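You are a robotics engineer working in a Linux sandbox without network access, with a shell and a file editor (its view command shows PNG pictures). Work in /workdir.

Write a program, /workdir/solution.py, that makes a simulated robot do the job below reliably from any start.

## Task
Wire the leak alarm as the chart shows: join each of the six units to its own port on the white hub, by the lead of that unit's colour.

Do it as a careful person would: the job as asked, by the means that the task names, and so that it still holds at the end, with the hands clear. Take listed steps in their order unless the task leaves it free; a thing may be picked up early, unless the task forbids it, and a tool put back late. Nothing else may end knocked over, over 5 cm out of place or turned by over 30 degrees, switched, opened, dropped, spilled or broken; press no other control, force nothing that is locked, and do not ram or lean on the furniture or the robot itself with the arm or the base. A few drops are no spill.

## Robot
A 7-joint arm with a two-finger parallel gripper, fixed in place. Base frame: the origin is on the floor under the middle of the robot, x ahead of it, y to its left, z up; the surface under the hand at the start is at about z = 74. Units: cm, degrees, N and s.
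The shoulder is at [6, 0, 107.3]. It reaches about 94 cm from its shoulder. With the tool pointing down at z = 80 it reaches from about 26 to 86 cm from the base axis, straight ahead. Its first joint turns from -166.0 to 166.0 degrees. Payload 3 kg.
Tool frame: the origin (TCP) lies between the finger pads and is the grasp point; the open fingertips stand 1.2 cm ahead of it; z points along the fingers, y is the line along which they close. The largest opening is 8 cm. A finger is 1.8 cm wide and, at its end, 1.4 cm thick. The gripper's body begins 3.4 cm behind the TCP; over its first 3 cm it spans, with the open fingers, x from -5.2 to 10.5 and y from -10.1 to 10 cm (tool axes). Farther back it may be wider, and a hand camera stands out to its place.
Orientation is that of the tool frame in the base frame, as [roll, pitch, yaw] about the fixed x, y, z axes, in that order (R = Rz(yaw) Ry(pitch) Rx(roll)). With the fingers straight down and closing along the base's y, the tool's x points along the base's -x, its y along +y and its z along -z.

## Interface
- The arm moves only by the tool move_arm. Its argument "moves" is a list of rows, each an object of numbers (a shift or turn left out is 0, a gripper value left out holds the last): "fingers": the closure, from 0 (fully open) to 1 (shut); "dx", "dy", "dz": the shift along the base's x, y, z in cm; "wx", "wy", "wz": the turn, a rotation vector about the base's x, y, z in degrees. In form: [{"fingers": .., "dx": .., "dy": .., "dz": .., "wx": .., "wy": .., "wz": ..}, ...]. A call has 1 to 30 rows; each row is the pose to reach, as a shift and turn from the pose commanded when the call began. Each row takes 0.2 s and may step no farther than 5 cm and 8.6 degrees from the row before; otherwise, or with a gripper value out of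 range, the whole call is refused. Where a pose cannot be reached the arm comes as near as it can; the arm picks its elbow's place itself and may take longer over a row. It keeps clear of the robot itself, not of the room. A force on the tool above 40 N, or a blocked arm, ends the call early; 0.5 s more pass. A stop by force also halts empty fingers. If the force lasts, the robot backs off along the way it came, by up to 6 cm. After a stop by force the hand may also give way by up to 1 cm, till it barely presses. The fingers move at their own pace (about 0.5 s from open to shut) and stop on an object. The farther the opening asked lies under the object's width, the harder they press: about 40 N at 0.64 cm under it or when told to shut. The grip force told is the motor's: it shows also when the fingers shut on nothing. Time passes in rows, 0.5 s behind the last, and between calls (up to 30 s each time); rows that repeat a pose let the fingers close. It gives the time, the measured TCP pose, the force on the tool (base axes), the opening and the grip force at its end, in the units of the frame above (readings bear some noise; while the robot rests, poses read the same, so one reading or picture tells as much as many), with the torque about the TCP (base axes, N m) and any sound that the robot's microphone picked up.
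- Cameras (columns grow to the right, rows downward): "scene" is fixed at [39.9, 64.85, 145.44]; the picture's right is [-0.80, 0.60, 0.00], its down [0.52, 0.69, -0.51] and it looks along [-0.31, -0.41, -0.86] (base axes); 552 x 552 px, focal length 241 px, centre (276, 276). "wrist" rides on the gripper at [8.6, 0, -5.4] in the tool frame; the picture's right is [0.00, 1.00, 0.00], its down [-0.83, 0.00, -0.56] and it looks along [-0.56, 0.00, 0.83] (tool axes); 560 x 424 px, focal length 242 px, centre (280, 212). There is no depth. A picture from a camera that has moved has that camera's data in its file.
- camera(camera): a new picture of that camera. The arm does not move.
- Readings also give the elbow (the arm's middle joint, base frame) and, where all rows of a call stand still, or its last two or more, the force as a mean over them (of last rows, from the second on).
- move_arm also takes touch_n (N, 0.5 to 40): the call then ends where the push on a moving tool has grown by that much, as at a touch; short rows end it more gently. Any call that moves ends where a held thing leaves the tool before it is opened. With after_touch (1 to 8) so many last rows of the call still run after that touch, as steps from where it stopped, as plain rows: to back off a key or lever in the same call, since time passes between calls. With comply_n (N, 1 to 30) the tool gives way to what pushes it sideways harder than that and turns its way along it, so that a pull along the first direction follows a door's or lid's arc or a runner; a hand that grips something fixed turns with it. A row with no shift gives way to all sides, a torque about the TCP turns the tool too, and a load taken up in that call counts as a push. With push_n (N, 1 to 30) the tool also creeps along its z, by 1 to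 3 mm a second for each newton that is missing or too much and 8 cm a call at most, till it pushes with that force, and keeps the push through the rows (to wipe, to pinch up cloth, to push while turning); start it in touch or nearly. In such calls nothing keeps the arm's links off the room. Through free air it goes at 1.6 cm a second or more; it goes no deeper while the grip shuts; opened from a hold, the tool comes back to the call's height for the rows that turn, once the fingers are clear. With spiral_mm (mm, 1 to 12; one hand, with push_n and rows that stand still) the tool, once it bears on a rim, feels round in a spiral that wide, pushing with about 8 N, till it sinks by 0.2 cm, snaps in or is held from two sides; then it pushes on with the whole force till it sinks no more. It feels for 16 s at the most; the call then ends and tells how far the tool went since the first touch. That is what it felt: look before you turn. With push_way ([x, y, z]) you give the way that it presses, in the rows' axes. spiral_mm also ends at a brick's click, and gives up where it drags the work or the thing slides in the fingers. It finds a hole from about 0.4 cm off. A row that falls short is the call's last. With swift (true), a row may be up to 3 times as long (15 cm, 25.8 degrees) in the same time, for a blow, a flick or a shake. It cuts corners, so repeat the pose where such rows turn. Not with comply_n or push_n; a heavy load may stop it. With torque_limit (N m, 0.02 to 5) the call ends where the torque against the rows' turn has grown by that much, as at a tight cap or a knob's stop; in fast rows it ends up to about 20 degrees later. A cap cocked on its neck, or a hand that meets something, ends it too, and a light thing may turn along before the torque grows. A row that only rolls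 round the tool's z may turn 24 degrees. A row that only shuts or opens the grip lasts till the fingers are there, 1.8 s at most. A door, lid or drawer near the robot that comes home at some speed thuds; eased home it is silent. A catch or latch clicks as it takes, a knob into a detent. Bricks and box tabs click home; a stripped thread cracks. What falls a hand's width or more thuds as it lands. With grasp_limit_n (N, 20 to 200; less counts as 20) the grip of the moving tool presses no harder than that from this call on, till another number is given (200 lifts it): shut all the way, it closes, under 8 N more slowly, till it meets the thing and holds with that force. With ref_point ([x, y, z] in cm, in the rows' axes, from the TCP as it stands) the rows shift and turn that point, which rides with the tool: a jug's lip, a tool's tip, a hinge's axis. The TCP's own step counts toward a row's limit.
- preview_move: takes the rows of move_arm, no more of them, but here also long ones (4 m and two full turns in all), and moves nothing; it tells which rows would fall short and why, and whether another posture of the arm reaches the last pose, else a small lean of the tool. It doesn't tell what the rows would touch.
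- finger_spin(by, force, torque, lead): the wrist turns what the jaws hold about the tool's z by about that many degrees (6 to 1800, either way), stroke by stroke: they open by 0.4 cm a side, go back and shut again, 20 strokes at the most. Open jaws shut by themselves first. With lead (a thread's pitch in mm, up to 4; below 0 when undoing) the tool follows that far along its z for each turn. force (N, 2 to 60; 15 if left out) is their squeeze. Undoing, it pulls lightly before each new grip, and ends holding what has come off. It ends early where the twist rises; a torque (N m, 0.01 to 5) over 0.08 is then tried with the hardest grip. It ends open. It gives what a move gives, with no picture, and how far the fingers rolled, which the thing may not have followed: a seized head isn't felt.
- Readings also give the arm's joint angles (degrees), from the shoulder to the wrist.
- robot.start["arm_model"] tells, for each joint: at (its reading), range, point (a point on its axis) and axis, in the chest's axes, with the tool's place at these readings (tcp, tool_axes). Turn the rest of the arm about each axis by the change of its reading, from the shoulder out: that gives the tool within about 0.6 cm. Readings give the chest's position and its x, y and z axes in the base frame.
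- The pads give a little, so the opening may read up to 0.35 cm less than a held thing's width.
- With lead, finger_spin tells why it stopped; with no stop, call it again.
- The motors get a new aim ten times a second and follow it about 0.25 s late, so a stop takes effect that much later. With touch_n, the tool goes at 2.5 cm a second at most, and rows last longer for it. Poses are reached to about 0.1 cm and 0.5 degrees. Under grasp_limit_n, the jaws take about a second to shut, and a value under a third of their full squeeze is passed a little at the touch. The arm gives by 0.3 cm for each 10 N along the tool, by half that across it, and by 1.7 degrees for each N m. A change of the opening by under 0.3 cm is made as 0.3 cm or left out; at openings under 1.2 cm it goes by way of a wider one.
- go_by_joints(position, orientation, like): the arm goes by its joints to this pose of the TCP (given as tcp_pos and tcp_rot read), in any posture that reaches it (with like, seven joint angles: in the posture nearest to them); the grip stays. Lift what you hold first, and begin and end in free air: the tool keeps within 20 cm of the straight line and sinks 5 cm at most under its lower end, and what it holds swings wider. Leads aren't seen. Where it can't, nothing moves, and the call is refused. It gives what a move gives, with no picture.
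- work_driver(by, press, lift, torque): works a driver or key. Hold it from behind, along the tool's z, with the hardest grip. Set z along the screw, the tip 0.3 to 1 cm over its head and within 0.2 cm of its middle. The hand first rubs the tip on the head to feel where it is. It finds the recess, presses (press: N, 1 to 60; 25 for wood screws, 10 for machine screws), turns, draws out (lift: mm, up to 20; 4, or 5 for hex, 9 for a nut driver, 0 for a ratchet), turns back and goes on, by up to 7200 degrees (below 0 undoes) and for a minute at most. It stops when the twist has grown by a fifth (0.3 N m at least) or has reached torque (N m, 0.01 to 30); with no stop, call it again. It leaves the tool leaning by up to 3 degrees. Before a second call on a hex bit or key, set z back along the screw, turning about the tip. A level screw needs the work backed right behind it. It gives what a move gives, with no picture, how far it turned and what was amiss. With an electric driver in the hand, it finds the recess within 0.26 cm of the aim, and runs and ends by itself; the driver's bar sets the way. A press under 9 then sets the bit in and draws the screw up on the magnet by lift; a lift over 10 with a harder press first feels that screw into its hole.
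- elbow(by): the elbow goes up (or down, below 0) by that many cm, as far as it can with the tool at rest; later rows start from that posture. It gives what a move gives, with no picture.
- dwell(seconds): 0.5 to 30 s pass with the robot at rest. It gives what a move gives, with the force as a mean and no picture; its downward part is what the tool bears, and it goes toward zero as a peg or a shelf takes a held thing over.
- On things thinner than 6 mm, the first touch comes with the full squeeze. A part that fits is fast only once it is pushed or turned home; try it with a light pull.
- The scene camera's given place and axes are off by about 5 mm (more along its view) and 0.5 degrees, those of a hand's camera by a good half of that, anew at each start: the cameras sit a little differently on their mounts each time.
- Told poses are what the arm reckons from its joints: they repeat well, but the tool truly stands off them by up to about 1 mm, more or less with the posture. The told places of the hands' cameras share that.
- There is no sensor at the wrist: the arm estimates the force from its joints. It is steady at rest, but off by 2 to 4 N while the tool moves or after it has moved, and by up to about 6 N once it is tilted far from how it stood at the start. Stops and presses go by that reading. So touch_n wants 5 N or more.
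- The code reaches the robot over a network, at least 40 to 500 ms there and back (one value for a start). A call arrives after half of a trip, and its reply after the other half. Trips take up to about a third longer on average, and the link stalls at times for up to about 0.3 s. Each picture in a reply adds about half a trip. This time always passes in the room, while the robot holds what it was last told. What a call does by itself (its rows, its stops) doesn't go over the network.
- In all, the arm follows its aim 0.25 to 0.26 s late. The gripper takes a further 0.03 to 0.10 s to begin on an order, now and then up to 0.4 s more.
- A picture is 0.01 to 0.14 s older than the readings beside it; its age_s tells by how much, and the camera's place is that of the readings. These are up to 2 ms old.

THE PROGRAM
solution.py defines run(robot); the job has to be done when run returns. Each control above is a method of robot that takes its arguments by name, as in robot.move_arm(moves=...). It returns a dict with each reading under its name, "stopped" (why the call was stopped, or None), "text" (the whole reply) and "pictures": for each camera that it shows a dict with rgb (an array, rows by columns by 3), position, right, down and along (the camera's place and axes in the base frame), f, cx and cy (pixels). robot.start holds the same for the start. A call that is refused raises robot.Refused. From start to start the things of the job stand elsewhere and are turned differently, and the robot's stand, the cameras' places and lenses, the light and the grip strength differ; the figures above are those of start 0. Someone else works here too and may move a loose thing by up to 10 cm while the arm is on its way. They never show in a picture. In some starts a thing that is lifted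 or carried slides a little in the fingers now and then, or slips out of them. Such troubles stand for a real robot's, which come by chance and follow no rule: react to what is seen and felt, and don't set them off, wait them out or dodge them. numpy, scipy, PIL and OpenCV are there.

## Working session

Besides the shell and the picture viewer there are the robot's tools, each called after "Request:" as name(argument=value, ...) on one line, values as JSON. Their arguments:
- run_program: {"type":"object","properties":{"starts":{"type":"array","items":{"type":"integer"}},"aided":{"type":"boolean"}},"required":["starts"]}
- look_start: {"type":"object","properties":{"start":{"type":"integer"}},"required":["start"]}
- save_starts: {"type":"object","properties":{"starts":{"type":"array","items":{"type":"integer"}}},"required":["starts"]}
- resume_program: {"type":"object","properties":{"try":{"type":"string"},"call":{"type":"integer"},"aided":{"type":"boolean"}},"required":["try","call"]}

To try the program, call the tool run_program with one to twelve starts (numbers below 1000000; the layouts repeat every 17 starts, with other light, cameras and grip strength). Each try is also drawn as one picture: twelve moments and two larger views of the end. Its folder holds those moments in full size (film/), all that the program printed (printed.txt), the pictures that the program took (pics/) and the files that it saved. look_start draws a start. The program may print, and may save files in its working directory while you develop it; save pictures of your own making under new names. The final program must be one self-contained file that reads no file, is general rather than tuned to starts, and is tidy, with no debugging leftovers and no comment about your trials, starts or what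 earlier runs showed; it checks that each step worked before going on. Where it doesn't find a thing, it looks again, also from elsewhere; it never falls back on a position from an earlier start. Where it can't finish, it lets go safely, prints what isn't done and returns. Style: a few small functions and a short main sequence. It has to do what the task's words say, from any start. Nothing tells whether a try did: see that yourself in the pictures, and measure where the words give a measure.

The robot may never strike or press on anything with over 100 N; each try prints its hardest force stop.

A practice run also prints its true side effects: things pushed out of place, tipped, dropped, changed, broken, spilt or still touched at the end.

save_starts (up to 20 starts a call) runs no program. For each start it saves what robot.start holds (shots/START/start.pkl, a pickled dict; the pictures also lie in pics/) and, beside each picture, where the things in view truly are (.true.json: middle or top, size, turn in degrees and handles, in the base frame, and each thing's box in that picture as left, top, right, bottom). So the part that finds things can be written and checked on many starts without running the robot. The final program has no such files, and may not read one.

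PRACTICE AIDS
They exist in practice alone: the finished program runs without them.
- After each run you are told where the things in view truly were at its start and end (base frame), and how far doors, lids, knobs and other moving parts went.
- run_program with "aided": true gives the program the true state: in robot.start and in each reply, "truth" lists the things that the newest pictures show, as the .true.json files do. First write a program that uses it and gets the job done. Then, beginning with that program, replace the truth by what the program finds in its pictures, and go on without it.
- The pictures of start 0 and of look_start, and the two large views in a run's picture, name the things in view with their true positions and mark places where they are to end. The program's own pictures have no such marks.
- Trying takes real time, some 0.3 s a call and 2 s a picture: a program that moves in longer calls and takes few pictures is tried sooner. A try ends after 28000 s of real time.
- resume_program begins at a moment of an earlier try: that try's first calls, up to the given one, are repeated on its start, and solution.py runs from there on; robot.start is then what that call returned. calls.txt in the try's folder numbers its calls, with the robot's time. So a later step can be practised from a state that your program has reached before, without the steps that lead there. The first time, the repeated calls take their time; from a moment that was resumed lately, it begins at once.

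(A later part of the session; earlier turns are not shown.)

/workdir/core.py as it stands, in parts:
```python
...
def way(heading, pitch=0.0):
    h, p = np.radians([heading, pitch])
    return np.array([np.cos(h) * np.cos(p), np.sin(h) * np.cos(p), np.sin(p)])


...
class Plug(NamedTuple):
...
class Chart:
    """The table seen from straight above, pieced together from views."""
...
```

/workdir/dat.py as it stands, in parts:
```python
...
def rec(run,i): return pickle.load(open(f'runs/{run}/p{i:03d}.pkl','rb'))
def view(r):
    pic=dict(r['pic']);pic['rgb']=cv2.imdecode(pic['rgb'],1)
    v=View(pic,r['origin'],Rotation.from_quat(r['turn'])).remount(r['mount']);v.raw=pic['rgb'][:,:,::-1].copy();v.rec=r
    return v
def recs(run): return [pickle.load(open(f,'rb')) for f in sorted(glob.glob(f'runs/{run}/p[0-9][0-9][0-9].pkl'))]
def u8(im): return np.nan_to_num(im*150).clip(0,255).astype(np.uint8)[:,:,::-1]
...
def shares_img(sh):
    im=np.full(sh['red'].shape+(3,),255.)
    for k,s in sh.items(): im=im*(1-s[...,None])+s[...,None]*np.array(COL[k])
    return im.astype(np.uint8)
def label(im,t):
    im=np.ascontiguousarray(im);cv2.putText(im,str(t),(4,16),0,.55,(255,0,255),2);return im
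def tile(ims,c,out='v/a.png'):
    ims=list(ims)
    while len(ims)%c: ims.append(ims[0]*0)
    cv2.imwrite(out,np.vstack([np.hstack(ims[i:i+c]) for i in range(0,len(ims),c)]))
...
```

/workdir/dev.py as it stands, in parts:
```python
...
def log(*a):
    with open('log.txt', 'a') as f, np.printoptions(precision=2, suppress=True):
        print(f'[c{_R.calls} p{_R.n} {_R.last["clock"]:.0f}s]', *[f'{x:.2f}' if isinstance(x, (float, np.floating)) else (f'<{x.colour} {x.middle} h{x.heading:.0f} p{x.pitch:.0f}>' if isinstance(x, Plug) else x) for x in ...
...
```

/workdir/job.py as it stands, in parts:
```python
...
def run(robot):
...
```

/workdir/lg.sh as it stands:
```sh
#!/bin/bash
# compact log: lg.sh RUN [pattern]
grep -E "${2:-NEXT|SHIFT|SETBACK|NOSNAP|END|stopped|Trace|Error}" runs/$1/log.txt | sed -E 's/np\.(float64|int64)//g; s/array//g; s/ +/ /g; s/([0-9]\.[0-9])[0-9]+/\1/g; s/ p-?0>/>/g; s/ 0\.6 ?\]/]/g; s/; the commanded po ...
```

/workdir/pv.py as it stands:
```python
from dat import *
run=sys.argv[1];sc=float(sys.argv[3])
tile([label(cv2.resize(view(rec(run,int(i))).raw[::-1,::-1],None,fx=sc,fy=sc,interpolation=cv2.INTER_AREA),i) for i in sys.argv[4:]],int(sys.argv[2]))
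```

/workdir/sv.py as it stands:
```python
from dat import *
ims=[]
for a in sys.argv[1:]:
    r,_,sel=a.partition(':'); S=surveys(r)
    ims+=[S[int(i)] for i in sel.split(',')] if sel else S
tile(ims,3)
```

View /workdir/v/a.png

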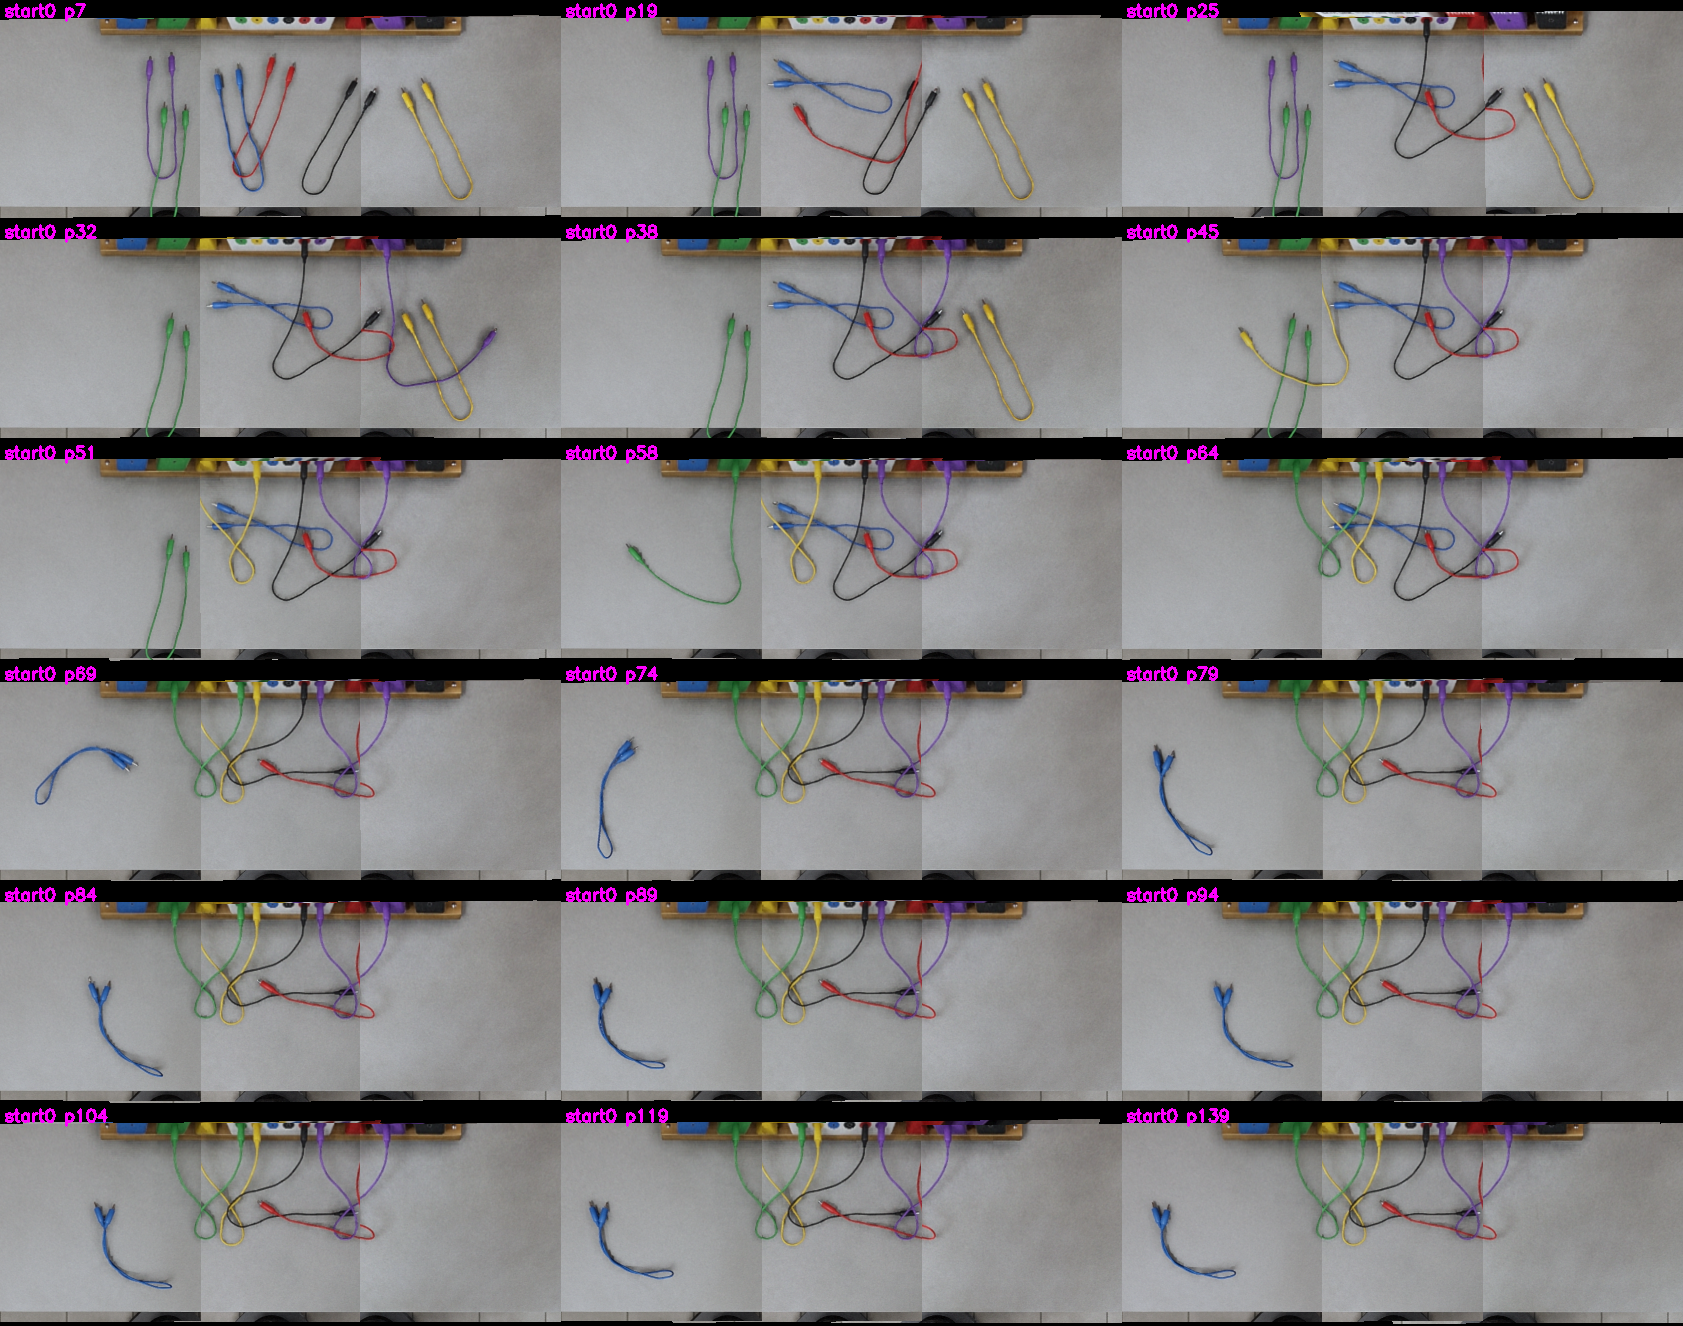

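```bash
cd /workdir
grep -E 'c6[4-9]|c7[0-9] ' runs/010_start0/log.txt | head -8 | cut -c1-200
python - <<'E'
from dat import *
def cr(run,i,x,y,h,step,sc):
    c=Chart([view(rec(run,i))],np.array([x,y,0.]),h,h,step)
    a=np.vstack([u8(c.rgb)[::-1,::-1],shares_img(c.shares)[::-1,::-1]])
    return label(cv2.resize(a,(270,540),interpolation=cv2.INTER_CUBIC),f'{run[4:]} {i}')
tile([cr('010_start0',22,-10,-15,6,.08,1),cr('010_start0',20,-10,-15,6,.1,1),cr('010_start0',8,-24,6,8,.1,1),cr('010_start1',7,-26,24,8,.1,1),cr('010_start1',9,-26,24,8,.1,1),cr('010_start0',87,-15,37,6,.08,1)],6)
E
```

```text
[c64 p22 147s] NEXT red port <red [-15.55   8.4    0.6 ] h30 p0> <red [ -9.85 -14.85   0.6 ] h-30 p0>
[c66 p23 154s] top <red [ -9.95 -14.19   0.6 ] h-16 p0> 0.58 0.00 True
[c68 p24 158s] two <red [ -9.98 -14.22   0.6 ] h-14 p0> 0.60 0.05
[c71 p24 163s] take -0.02 1.09 40.10
[c74 p25 168s] pre port [-2.26 -4.2   5.78]
[c75 p25 171s] touch [ 0.12  0.11 -0.04]
[c76 p25 173s] push 18 [-1.69 -4.1   5.75] [-15.7    1.57   4.8 ] 1.07 False
[c77 p25 174s]   . insert heard: snap
```

View /workdir/v/a.png

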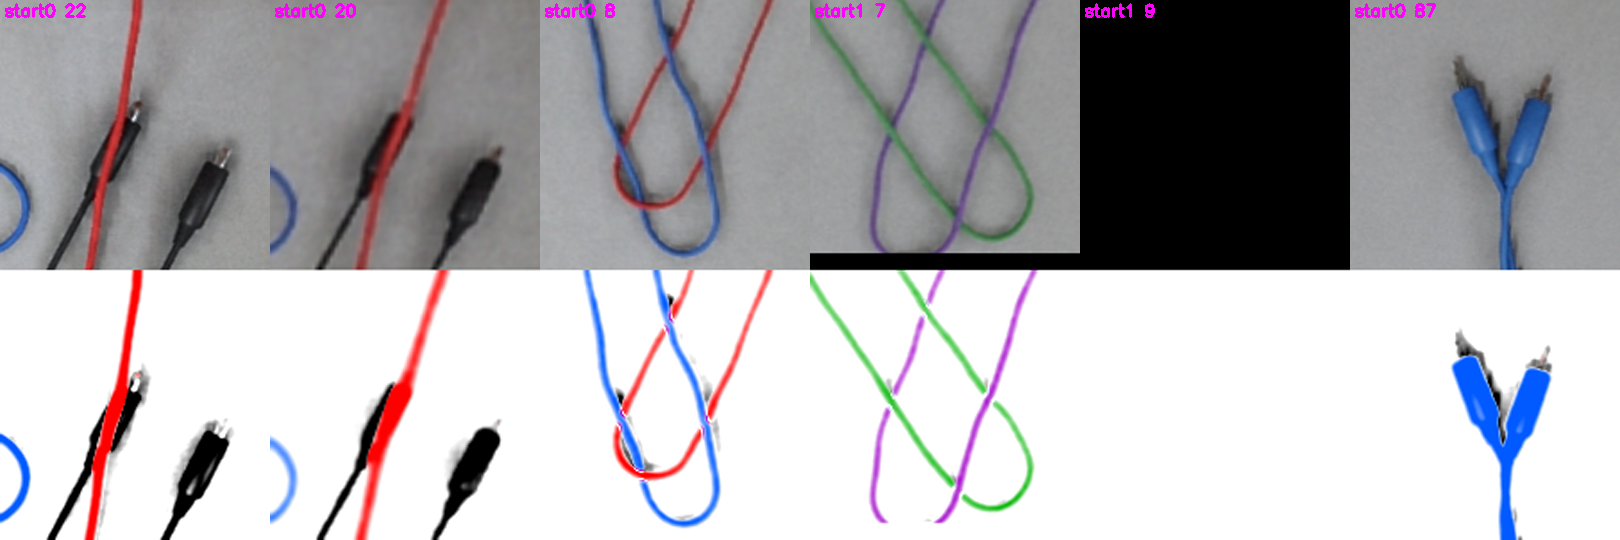

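```bash
cd /workdir && ./lg.sh 010_start2 'SHIFT|SETBACK|NOSNAP|END|stopped|take 0.[2-9]|take [1-9]' 170 | head -24; echo; ./lg.sh 010_start13 'NEXT|SHIFT|SETBACK|NOSNAP|END|stopped|take' 190 | head -22; python sv.py 010_start2:0,4,5,6,7,8,9,10,-1 010_start13:0,1,-1
```

```text
[c251 p76 570s] SETBACK the plug is no longer where it was None [ -7.8 -16.9 13.9]
[c263 p81 587s] SHIFT black [-15.0 -13.7] None [-15.5 -48. 0. ]
[c263 p81 587s] SETBACK there is no room for the fingers None [ -9.0 -13.7 14.0]
[c275 p86 604s] SHIFT black [-14.9 -13.7] None [-15.5 -48. 0. ]
[c275 p86 604s] SETBACK there is no room for the fingers None [ -9. -13.7 14.0]
[c285 p90 620s] SETBACK the plug is no longer where it was None [ -7.9 -16.9 13.9]
[c297 p95 636s] SHIFT black [-12.7 -14.7] ((0.2), ([-11.6, -17.9, 1.2]), heading=(-45), tilt=0), 180, (3)) [-15.5 -48. 0. ]
[c302 p95 653s] SETBACK the lead was lost or caught on its way stopped in row 16: the force on the tool changed by as much as was asked[-12.7 -28.3 10.0]
[c307 p95 660s] . travel stopped in row 3: the force on the tool passed its limit at 48 N (the readings are from after the stop); the c
[c316 p100 674s] SETBACK the plug is no longer where it was None [-15.0 -29.9 5.5]
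[c328 p105 694s] SETBACK the plug is no longer where it was None [-15.0 -29.8 5.5]
[c340 p110 713s] SETBACK the plug is no longer where it was None [-15.0 -29.8 5.5]
[c352 p115 732s] SETBACK the plug is no longer where it was None [-15.0 -29.9 5.5]
[c364 p120 752s] SETBACK the plug is no longer where it was None [-15.1 -29.8 5.5]
[c376 p125 772s] SETBACK the plug is no longer where it was None [-15.0 -29.9 5.5]
[c388 p130 791s] SETBACK the plug is no longer where it was None [-15.1 -29.9 5.4]
[c400 p135 811s] SETBACK the plug is no longer where it was None [-15.0 -29.9 5.4]
[c412 p140 830s] SETBACK the plug is no longer where it was None [-15.0 -29.9 5.5]
[c420 p143 841s] END 10 23

[c20 p10 27s] NEXT yellow unit <[-18.8 -28.0] h-20> <[-16.9 -24.] h-20>
[c26 p12 44s] take 0.3 0 0.1
[c26 p12 44s] SETBACK the fingers did not close on the lead stopped in row 4: the force on the tool changed by as much as was asked[-19.7 -27.8 1.8]
[c34 p15 55s] NEXT black unit <[ -7.6 -21.] h20> <[ -5.8 -25.0] h20>
[c40 p17 70s] . take stopped in row 4: the force on the tool passed its limit at 40 N (the readings are from after the stop); the c
[c40 p17 70s] take 0.3 0 0.1
[c40 p17 70s] SETBACK the fingers did not close on the lead stopped in row 4: the force on the tool passed its limit at 40 N (the readings are from after the stop)[ -8.7 -21.4 1.8]
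[c48 p20 81s] NEXT black unit <[ -7.6 -21.] h20> <[ -5.9 -25.0] h20>
[c54 p22 98s] take 0.3 0 0.0
[c54 p22 98s] SETBACK the fingers did not close on the lead stopped in row 4: the force on the tool changed by as much as was asked[ -6.9 -25.5 1.8]
[c62 p25 109s] NEXT purple unit <[-17.9 17.4] h0> <[-19. 13.0] h-10>
[c68 p27 123s] take 0.3 0 0.0
[c68 p27 123s] SETBACK the fingers did not close on the lead stopped in row 4: the force on the tool changed by as much as was asked[-18.8 17.4 1.8]
[c76 p30 134s] NEXT green unit <[-18.8 28.3] h0> <[-19. 23.8] h0>
[c82 p32 149s] take 0.3 0 0.6
[c82 p32 149s] SETBACK the fingers did not close on the lead None [-19.8 23.9 1.8]
[c90 p35 160s] NEXT green unit <[-18.8 28.3] h0> <[-19. 23.8] h0>
[c96 p37 176s] take 0.3 0 0.3
[c96 p37 176s] SETBACK the fingers did not close on the lead None [-19.6 28.3 1.8]
[c104 p40 187s] NEXT red unit <[-9.1 -4.2] h-60> <[-3.1 0.9] h-20>
[c108 p42 197s] SHIFT red [-9.1 -4.1] ((0.7), ([-12.0, 0.4, 1.2]), heading=(-60), tilt=0), 0, (6)) [-15.5 -6. 0. ]
[c111 p42 204s] take 0.3 0 0.0
```

View /workdir/v/a.png

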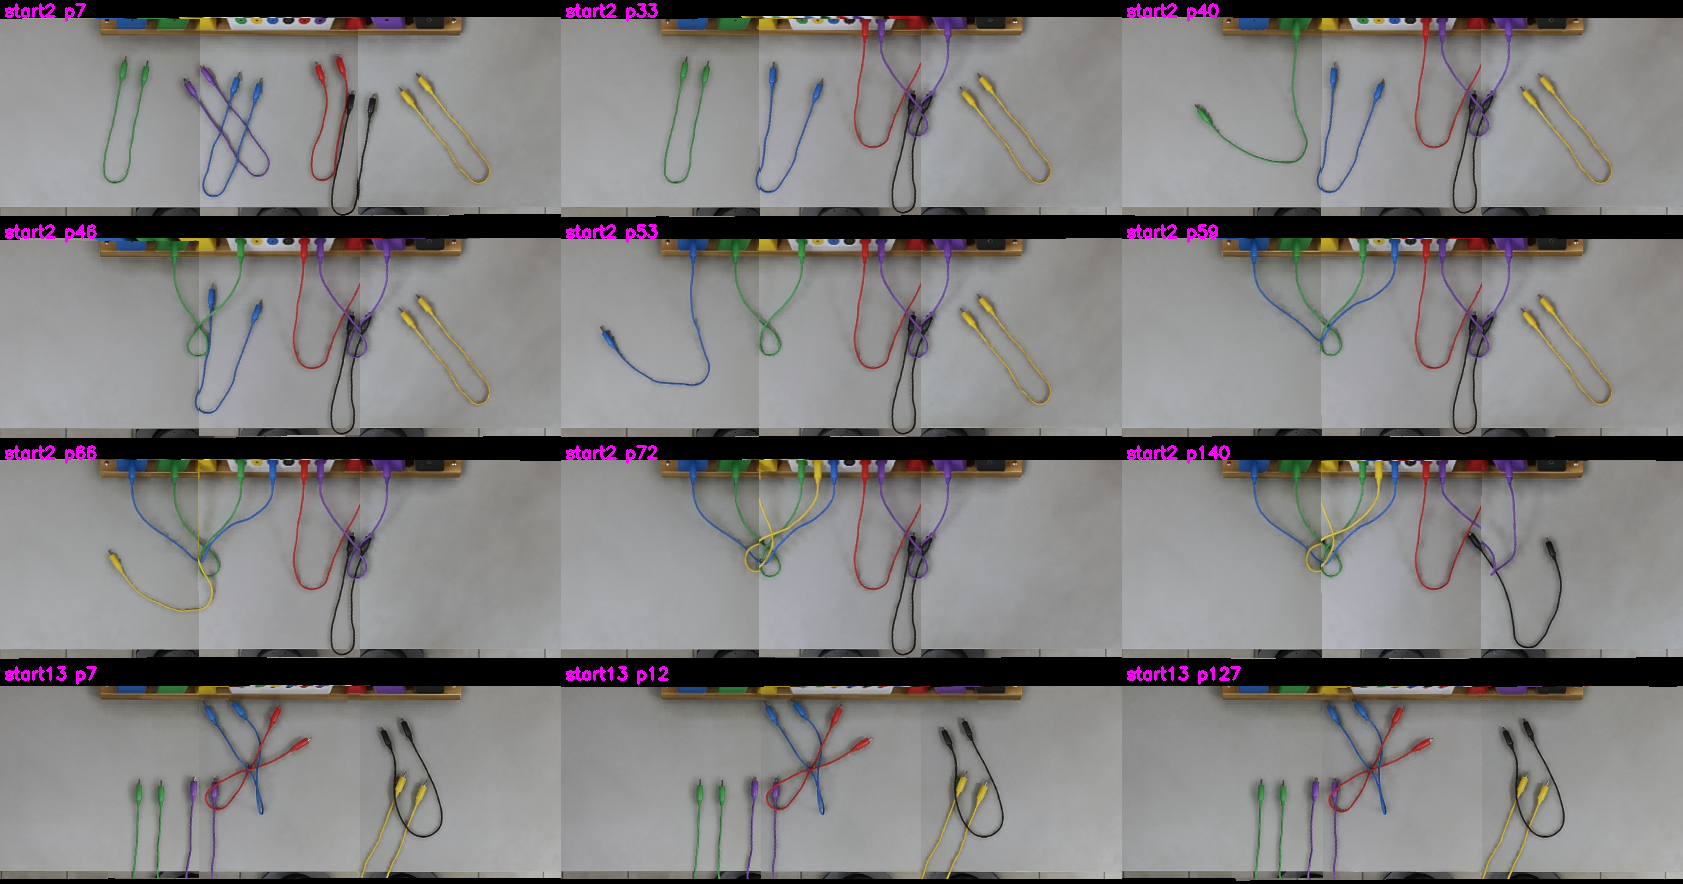

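```bash
cd /workdir && python - <<'E'
from dat import *
for run in ['009_start8','009_start1','010_start0','010_start1','010_start2','010_start13']:
    r=rec(run,8); print(run,r['origin'],Rotation.from_quat(r['turn']).as_euler('ZYX',degrees=True)[0].round(2),r['mount'],r['shoulder'])
R=recs('010_start13')
print([ (i,r['tag']) for i,r in enumerate(R[:9])])
for r in R[:8]: print(r['state']['tcp_pos'],r['state']['tcp_rot'],r['state']['joint angles'],r['state']['stopped'])
E
grep -E ' two | top ' runs/010_start13/log.txt | head -4; grep -E ' two ' runs/010_start2/log.txt | cut -c1-150 | tail -12|head -5;  python pv.py 010_start13 4 0.7 0 1 2 3 4 5 6 11
```

```text
009_start8 [43.58 57.64 74.01] 45.16 [ 0.01  0.04 -0.22 -0.11  0.39  0.14] [-67.37 -14.    33.29]
009_start1 [47.02 53.96 73.94] 45.08 [ 0.05  0.12  0.15  0.18 -0.07 -0.22] [-67.17  -9.06  33.36]
010_start0 [54.22 46.95 73.94] 45.06 [ 0.07 -0.01 -0.61  0.15 -0.02 -0.25] [-67.29   0.97  33.36]
010_start1 [47.03 53.95 73.96] 45.07 [ 0.04  0.13  0.15  0.16 -0.07 -0.23] [-67.17  -9.05  33.34]
010_start2 [46.98 46.96 74.02] 44.97 [ 0.21  0.17 -0.3   0.03  0.25 -0.12] [-62.18  -4.27  33.28]
010_start13 [43.47 57.68 73.63] 45.1 [ 0.2  -0.48  0.49  0.22 -0.01 -0.23] [-67.31 -14.16  33.67]
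[(0, 'find_board/run'), (1, 'find_board/run'), (2, 'find_board/run'), (3, 'find_board/run'), (4, 'find_board/run'), (5, 'find_board/run'), (6, 'find_board/run'), (7, 'survey/connect'), (8, 'survey/connect')]
[35.78, 49.02, 91.94] [179.9, 0.0, -135.0] [58.9, 15.9, -0.2, 121.8, 0.2, 42.4, 13.6] None
[30.84, 58.27, 87.09] [180.0, 20.0, -165.2] [85.9, 28.0, -18.0, 117.1, -18.8, 25.9, 72.2] None
[23.7, 68.11, 85.96] [-179.6, 25.0, -134.7] [84.7, 36.5, -10.1, 106.3, -24.8, 18.0, 54.9] None
[38.6, 51.8, 82.98] [179.7, 24.9, -135.0] [64.9, 29.8, -10.6, 127.1, -29.1, -1.1, 41.0] None
[54.85, 37.03, 86.07] [179.8, 24.9, -135.0] [15.6, 26.9, 17.1, 128.3, -27.6, 1.9, 11.7] None
[45.0, 44.1, 86.91] [-179.9, 20.1, -105.1] [3.7, 28.3, 40.0, 130.0, -27.9, 12.4, -10.8] None
[40.71, 53.98, 89.1] [-179.8, 0.0, -134.8] [30.1, 32.5, 29.8, 105.6, -21.5, 47.6, 25.6] None
[54.89, 23.76, 103.6] [-180.0, -11.9, -134.9] [2.8, 8.4, 25.4, 112.2, -7.4, 71.8, -13.7] None
[c22 p11 37s] top <yellow [-18.9  -28.11   0.6 ] h-22 p0> 0.97 0.04 True
[c24 p12 40s] two <yellow [-18.64 -28.14   0.6 ] h-22 p0> 0.97 0.26 <yellow [-18.73 -28.18   0.97] h-22 p0>
[c36 p16 64s] top <black [ -7.97 -21.15   0.6 ] h23 p0> 0.94 0.00 True
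[c38 p17 67s] two <black [ -8.56 -21.4    0.6 ] h23 p0> 0.95 0.64
[c187 p58 434s] two <blue [-16.66  46.47   0.6 ] h35 p0> 0.91 0.17 <blue [-16.42  46.56   0.58] h34 p0>
[c208 p64 472s] two <yellow [ -9.93 -28.99   0.6 ] h38 p0> 0.97 0.13 <yellow [ -9.79 -28.9    0.58] h38 p0>
[c232 p71 538s] two <yellow [-17.04  32.83   0.6 ] h33 p0> 0.97 0.22 <yellow [-16.77  32.92   0.58] h32 p0>
[c316 p100 674s] two <black [-15.06 -29.9    0.6 ] h20 p0> 0.97 0.79
[c328 p105 694s] two <black [-15.07 -29.88   0.6 ] h21 p0> 0.97 0.79
```

View /workdir/v/a.png

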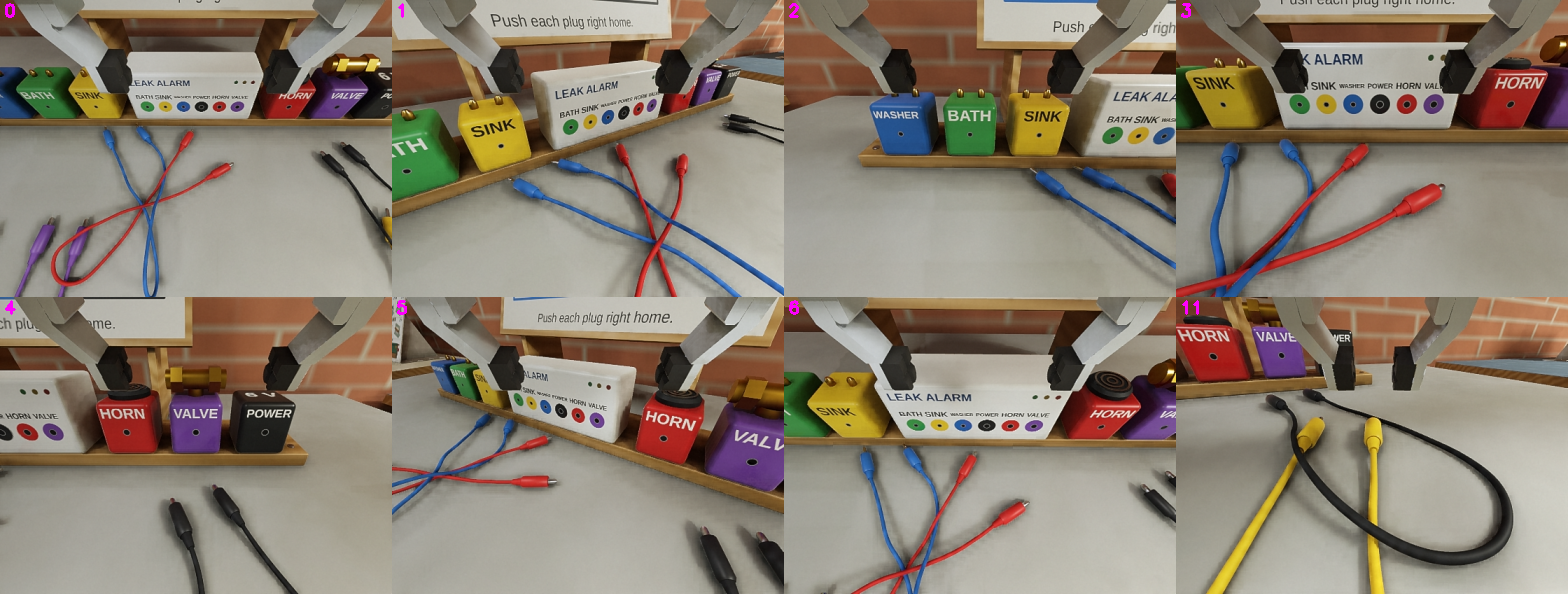

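```bash
cd /workdir
sed -n '295,309p' runs/010_start2/calls.txt | cut -c1-230; python pv.py 010_start2 3 0.9 80 94 99
```

```text
295 635.0 s camera
296 636.5 s move_arm
297 636.5 s camera
298 639.6 s move_arm
299 641.5 s move_arm
300 642.9 s move_arm
301 644.2 s move_arm
302 653.0 s move_arm
303 654.6 s move_arm
304 656.1 s move_arm
305 657.3 s move_arm
306 658.7 s move_arm
307 659.7 s move_arm
308 659.8 s camera
309 662.6 s move_arm
```

View /workdir/v/a.png

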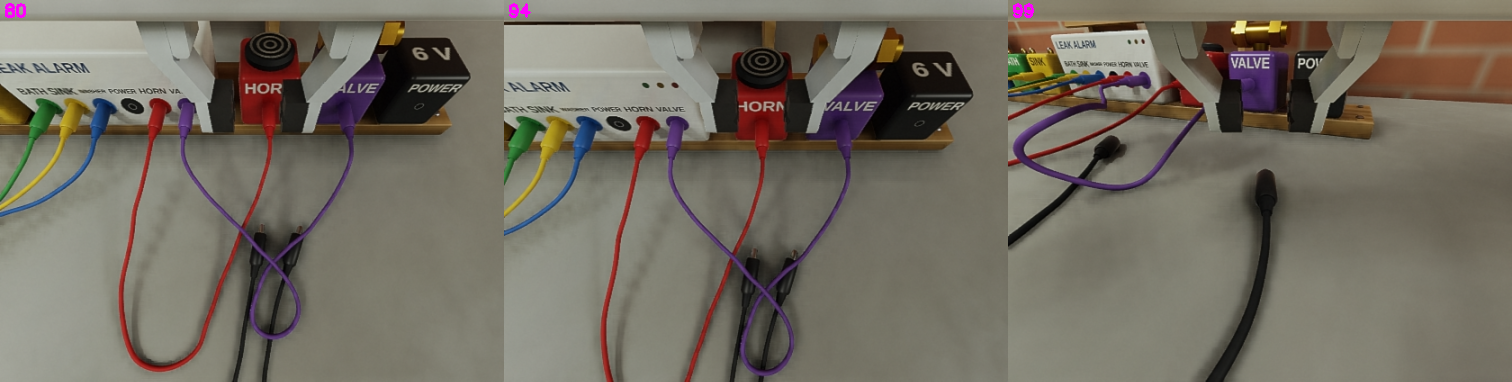

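```bash
cd /workdir && cat > cs.py <<'E'
from dat import *
import re,collections
D=collections.defaultdict(list)
for run in sys.argv[1:]:
    L=open(f'runs/{run}/log.txt').read();seen=set()
    for m in re.finditer(r' p(\d+) \d+s\] top <(\w+) \[([^\]]*)\] h(-?\d+) p-?0> ([\d.]+)',L):
        p=Plug(m[2],np.array(m[3].split(),float),float(m[4]))
        if p.colour in seen or p.middle[0]<-33: continue
        seen.add(p.colour)
        c=Chart([view(rec(run,int(m[1])-1))],p.middle,5,5,.08)
        o=c.grid-p.middle;t,s=o@way(p.heading),abs(o@way(p.heading+90))
        tab=np.nanmedian(c.rgb.max(2)); px=c.rgb[(abs(t)<1.2)&(s<.45)]/tab
        ch=px.max(1)-px.min(1); sh=c.rgb[(abs(t)<1.2)&(s>.7)&(s<1)].max(1)/tab
        D[p.colour].append(np.r_[np.percentile(ch,[15,50]),np.percentile(px.max(1),[50,85]),np.percentile(sh,10)])
for k,v in D.items(): print(k,'chroma15,50 value50,85 shadow10: min',np.min(v,0),'med',np.median(v,0),'max',np.max(v,0))
E
python cs.py 009_start8 010_start0 010_start1 010_start2 010_start13
```

```text
red chroma15,50 value50,85 shadow10: min [0.73 0.82 1.14 1.19 0.46] med [0.78 0.83 1.15 1.24 0.62] max [0.9  0.96 1.23 1.31 0.69]
black chroma15,50 value50,85 shadow10: min [0.01 0.01 0.26 0.42 0.38] med [0.01 0.02 0.3  0.44 0.54] max [0.02 0.03 0.35 0.63 0.62]
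purple chroma15,50 value50,85 shadow10: min [0.47 0.49 0.99 1.08 0.44] med [0.48 0.53 1.02 1.13 0.64] max [0.5  0.54 1.07 1.16 0.73]
yellow chroma15,50 value50,85 shadow10: min [0.86 0.92 1.25 1.3  0.54] med [0.91 0.98 1.33 1.39 0.55] max [1.05 1.09 1.43 1.5  0.63]
green chroma15,50 value50,85 shadow10: min [0.45 0.49 0.92 1.01 0.45] med [0.46 0.5  0.92 1.01 0.58] max [0.47 0.51 0.94 1.04 0.74]
blue chroma15,50 value50,85 shadow10: min [0.06 0.48 0.75 1.12 0.28] med [0.74 0.78 1.1  1.2  0.71] max [0.81 0.88 1.21 1.3  0.77]
```

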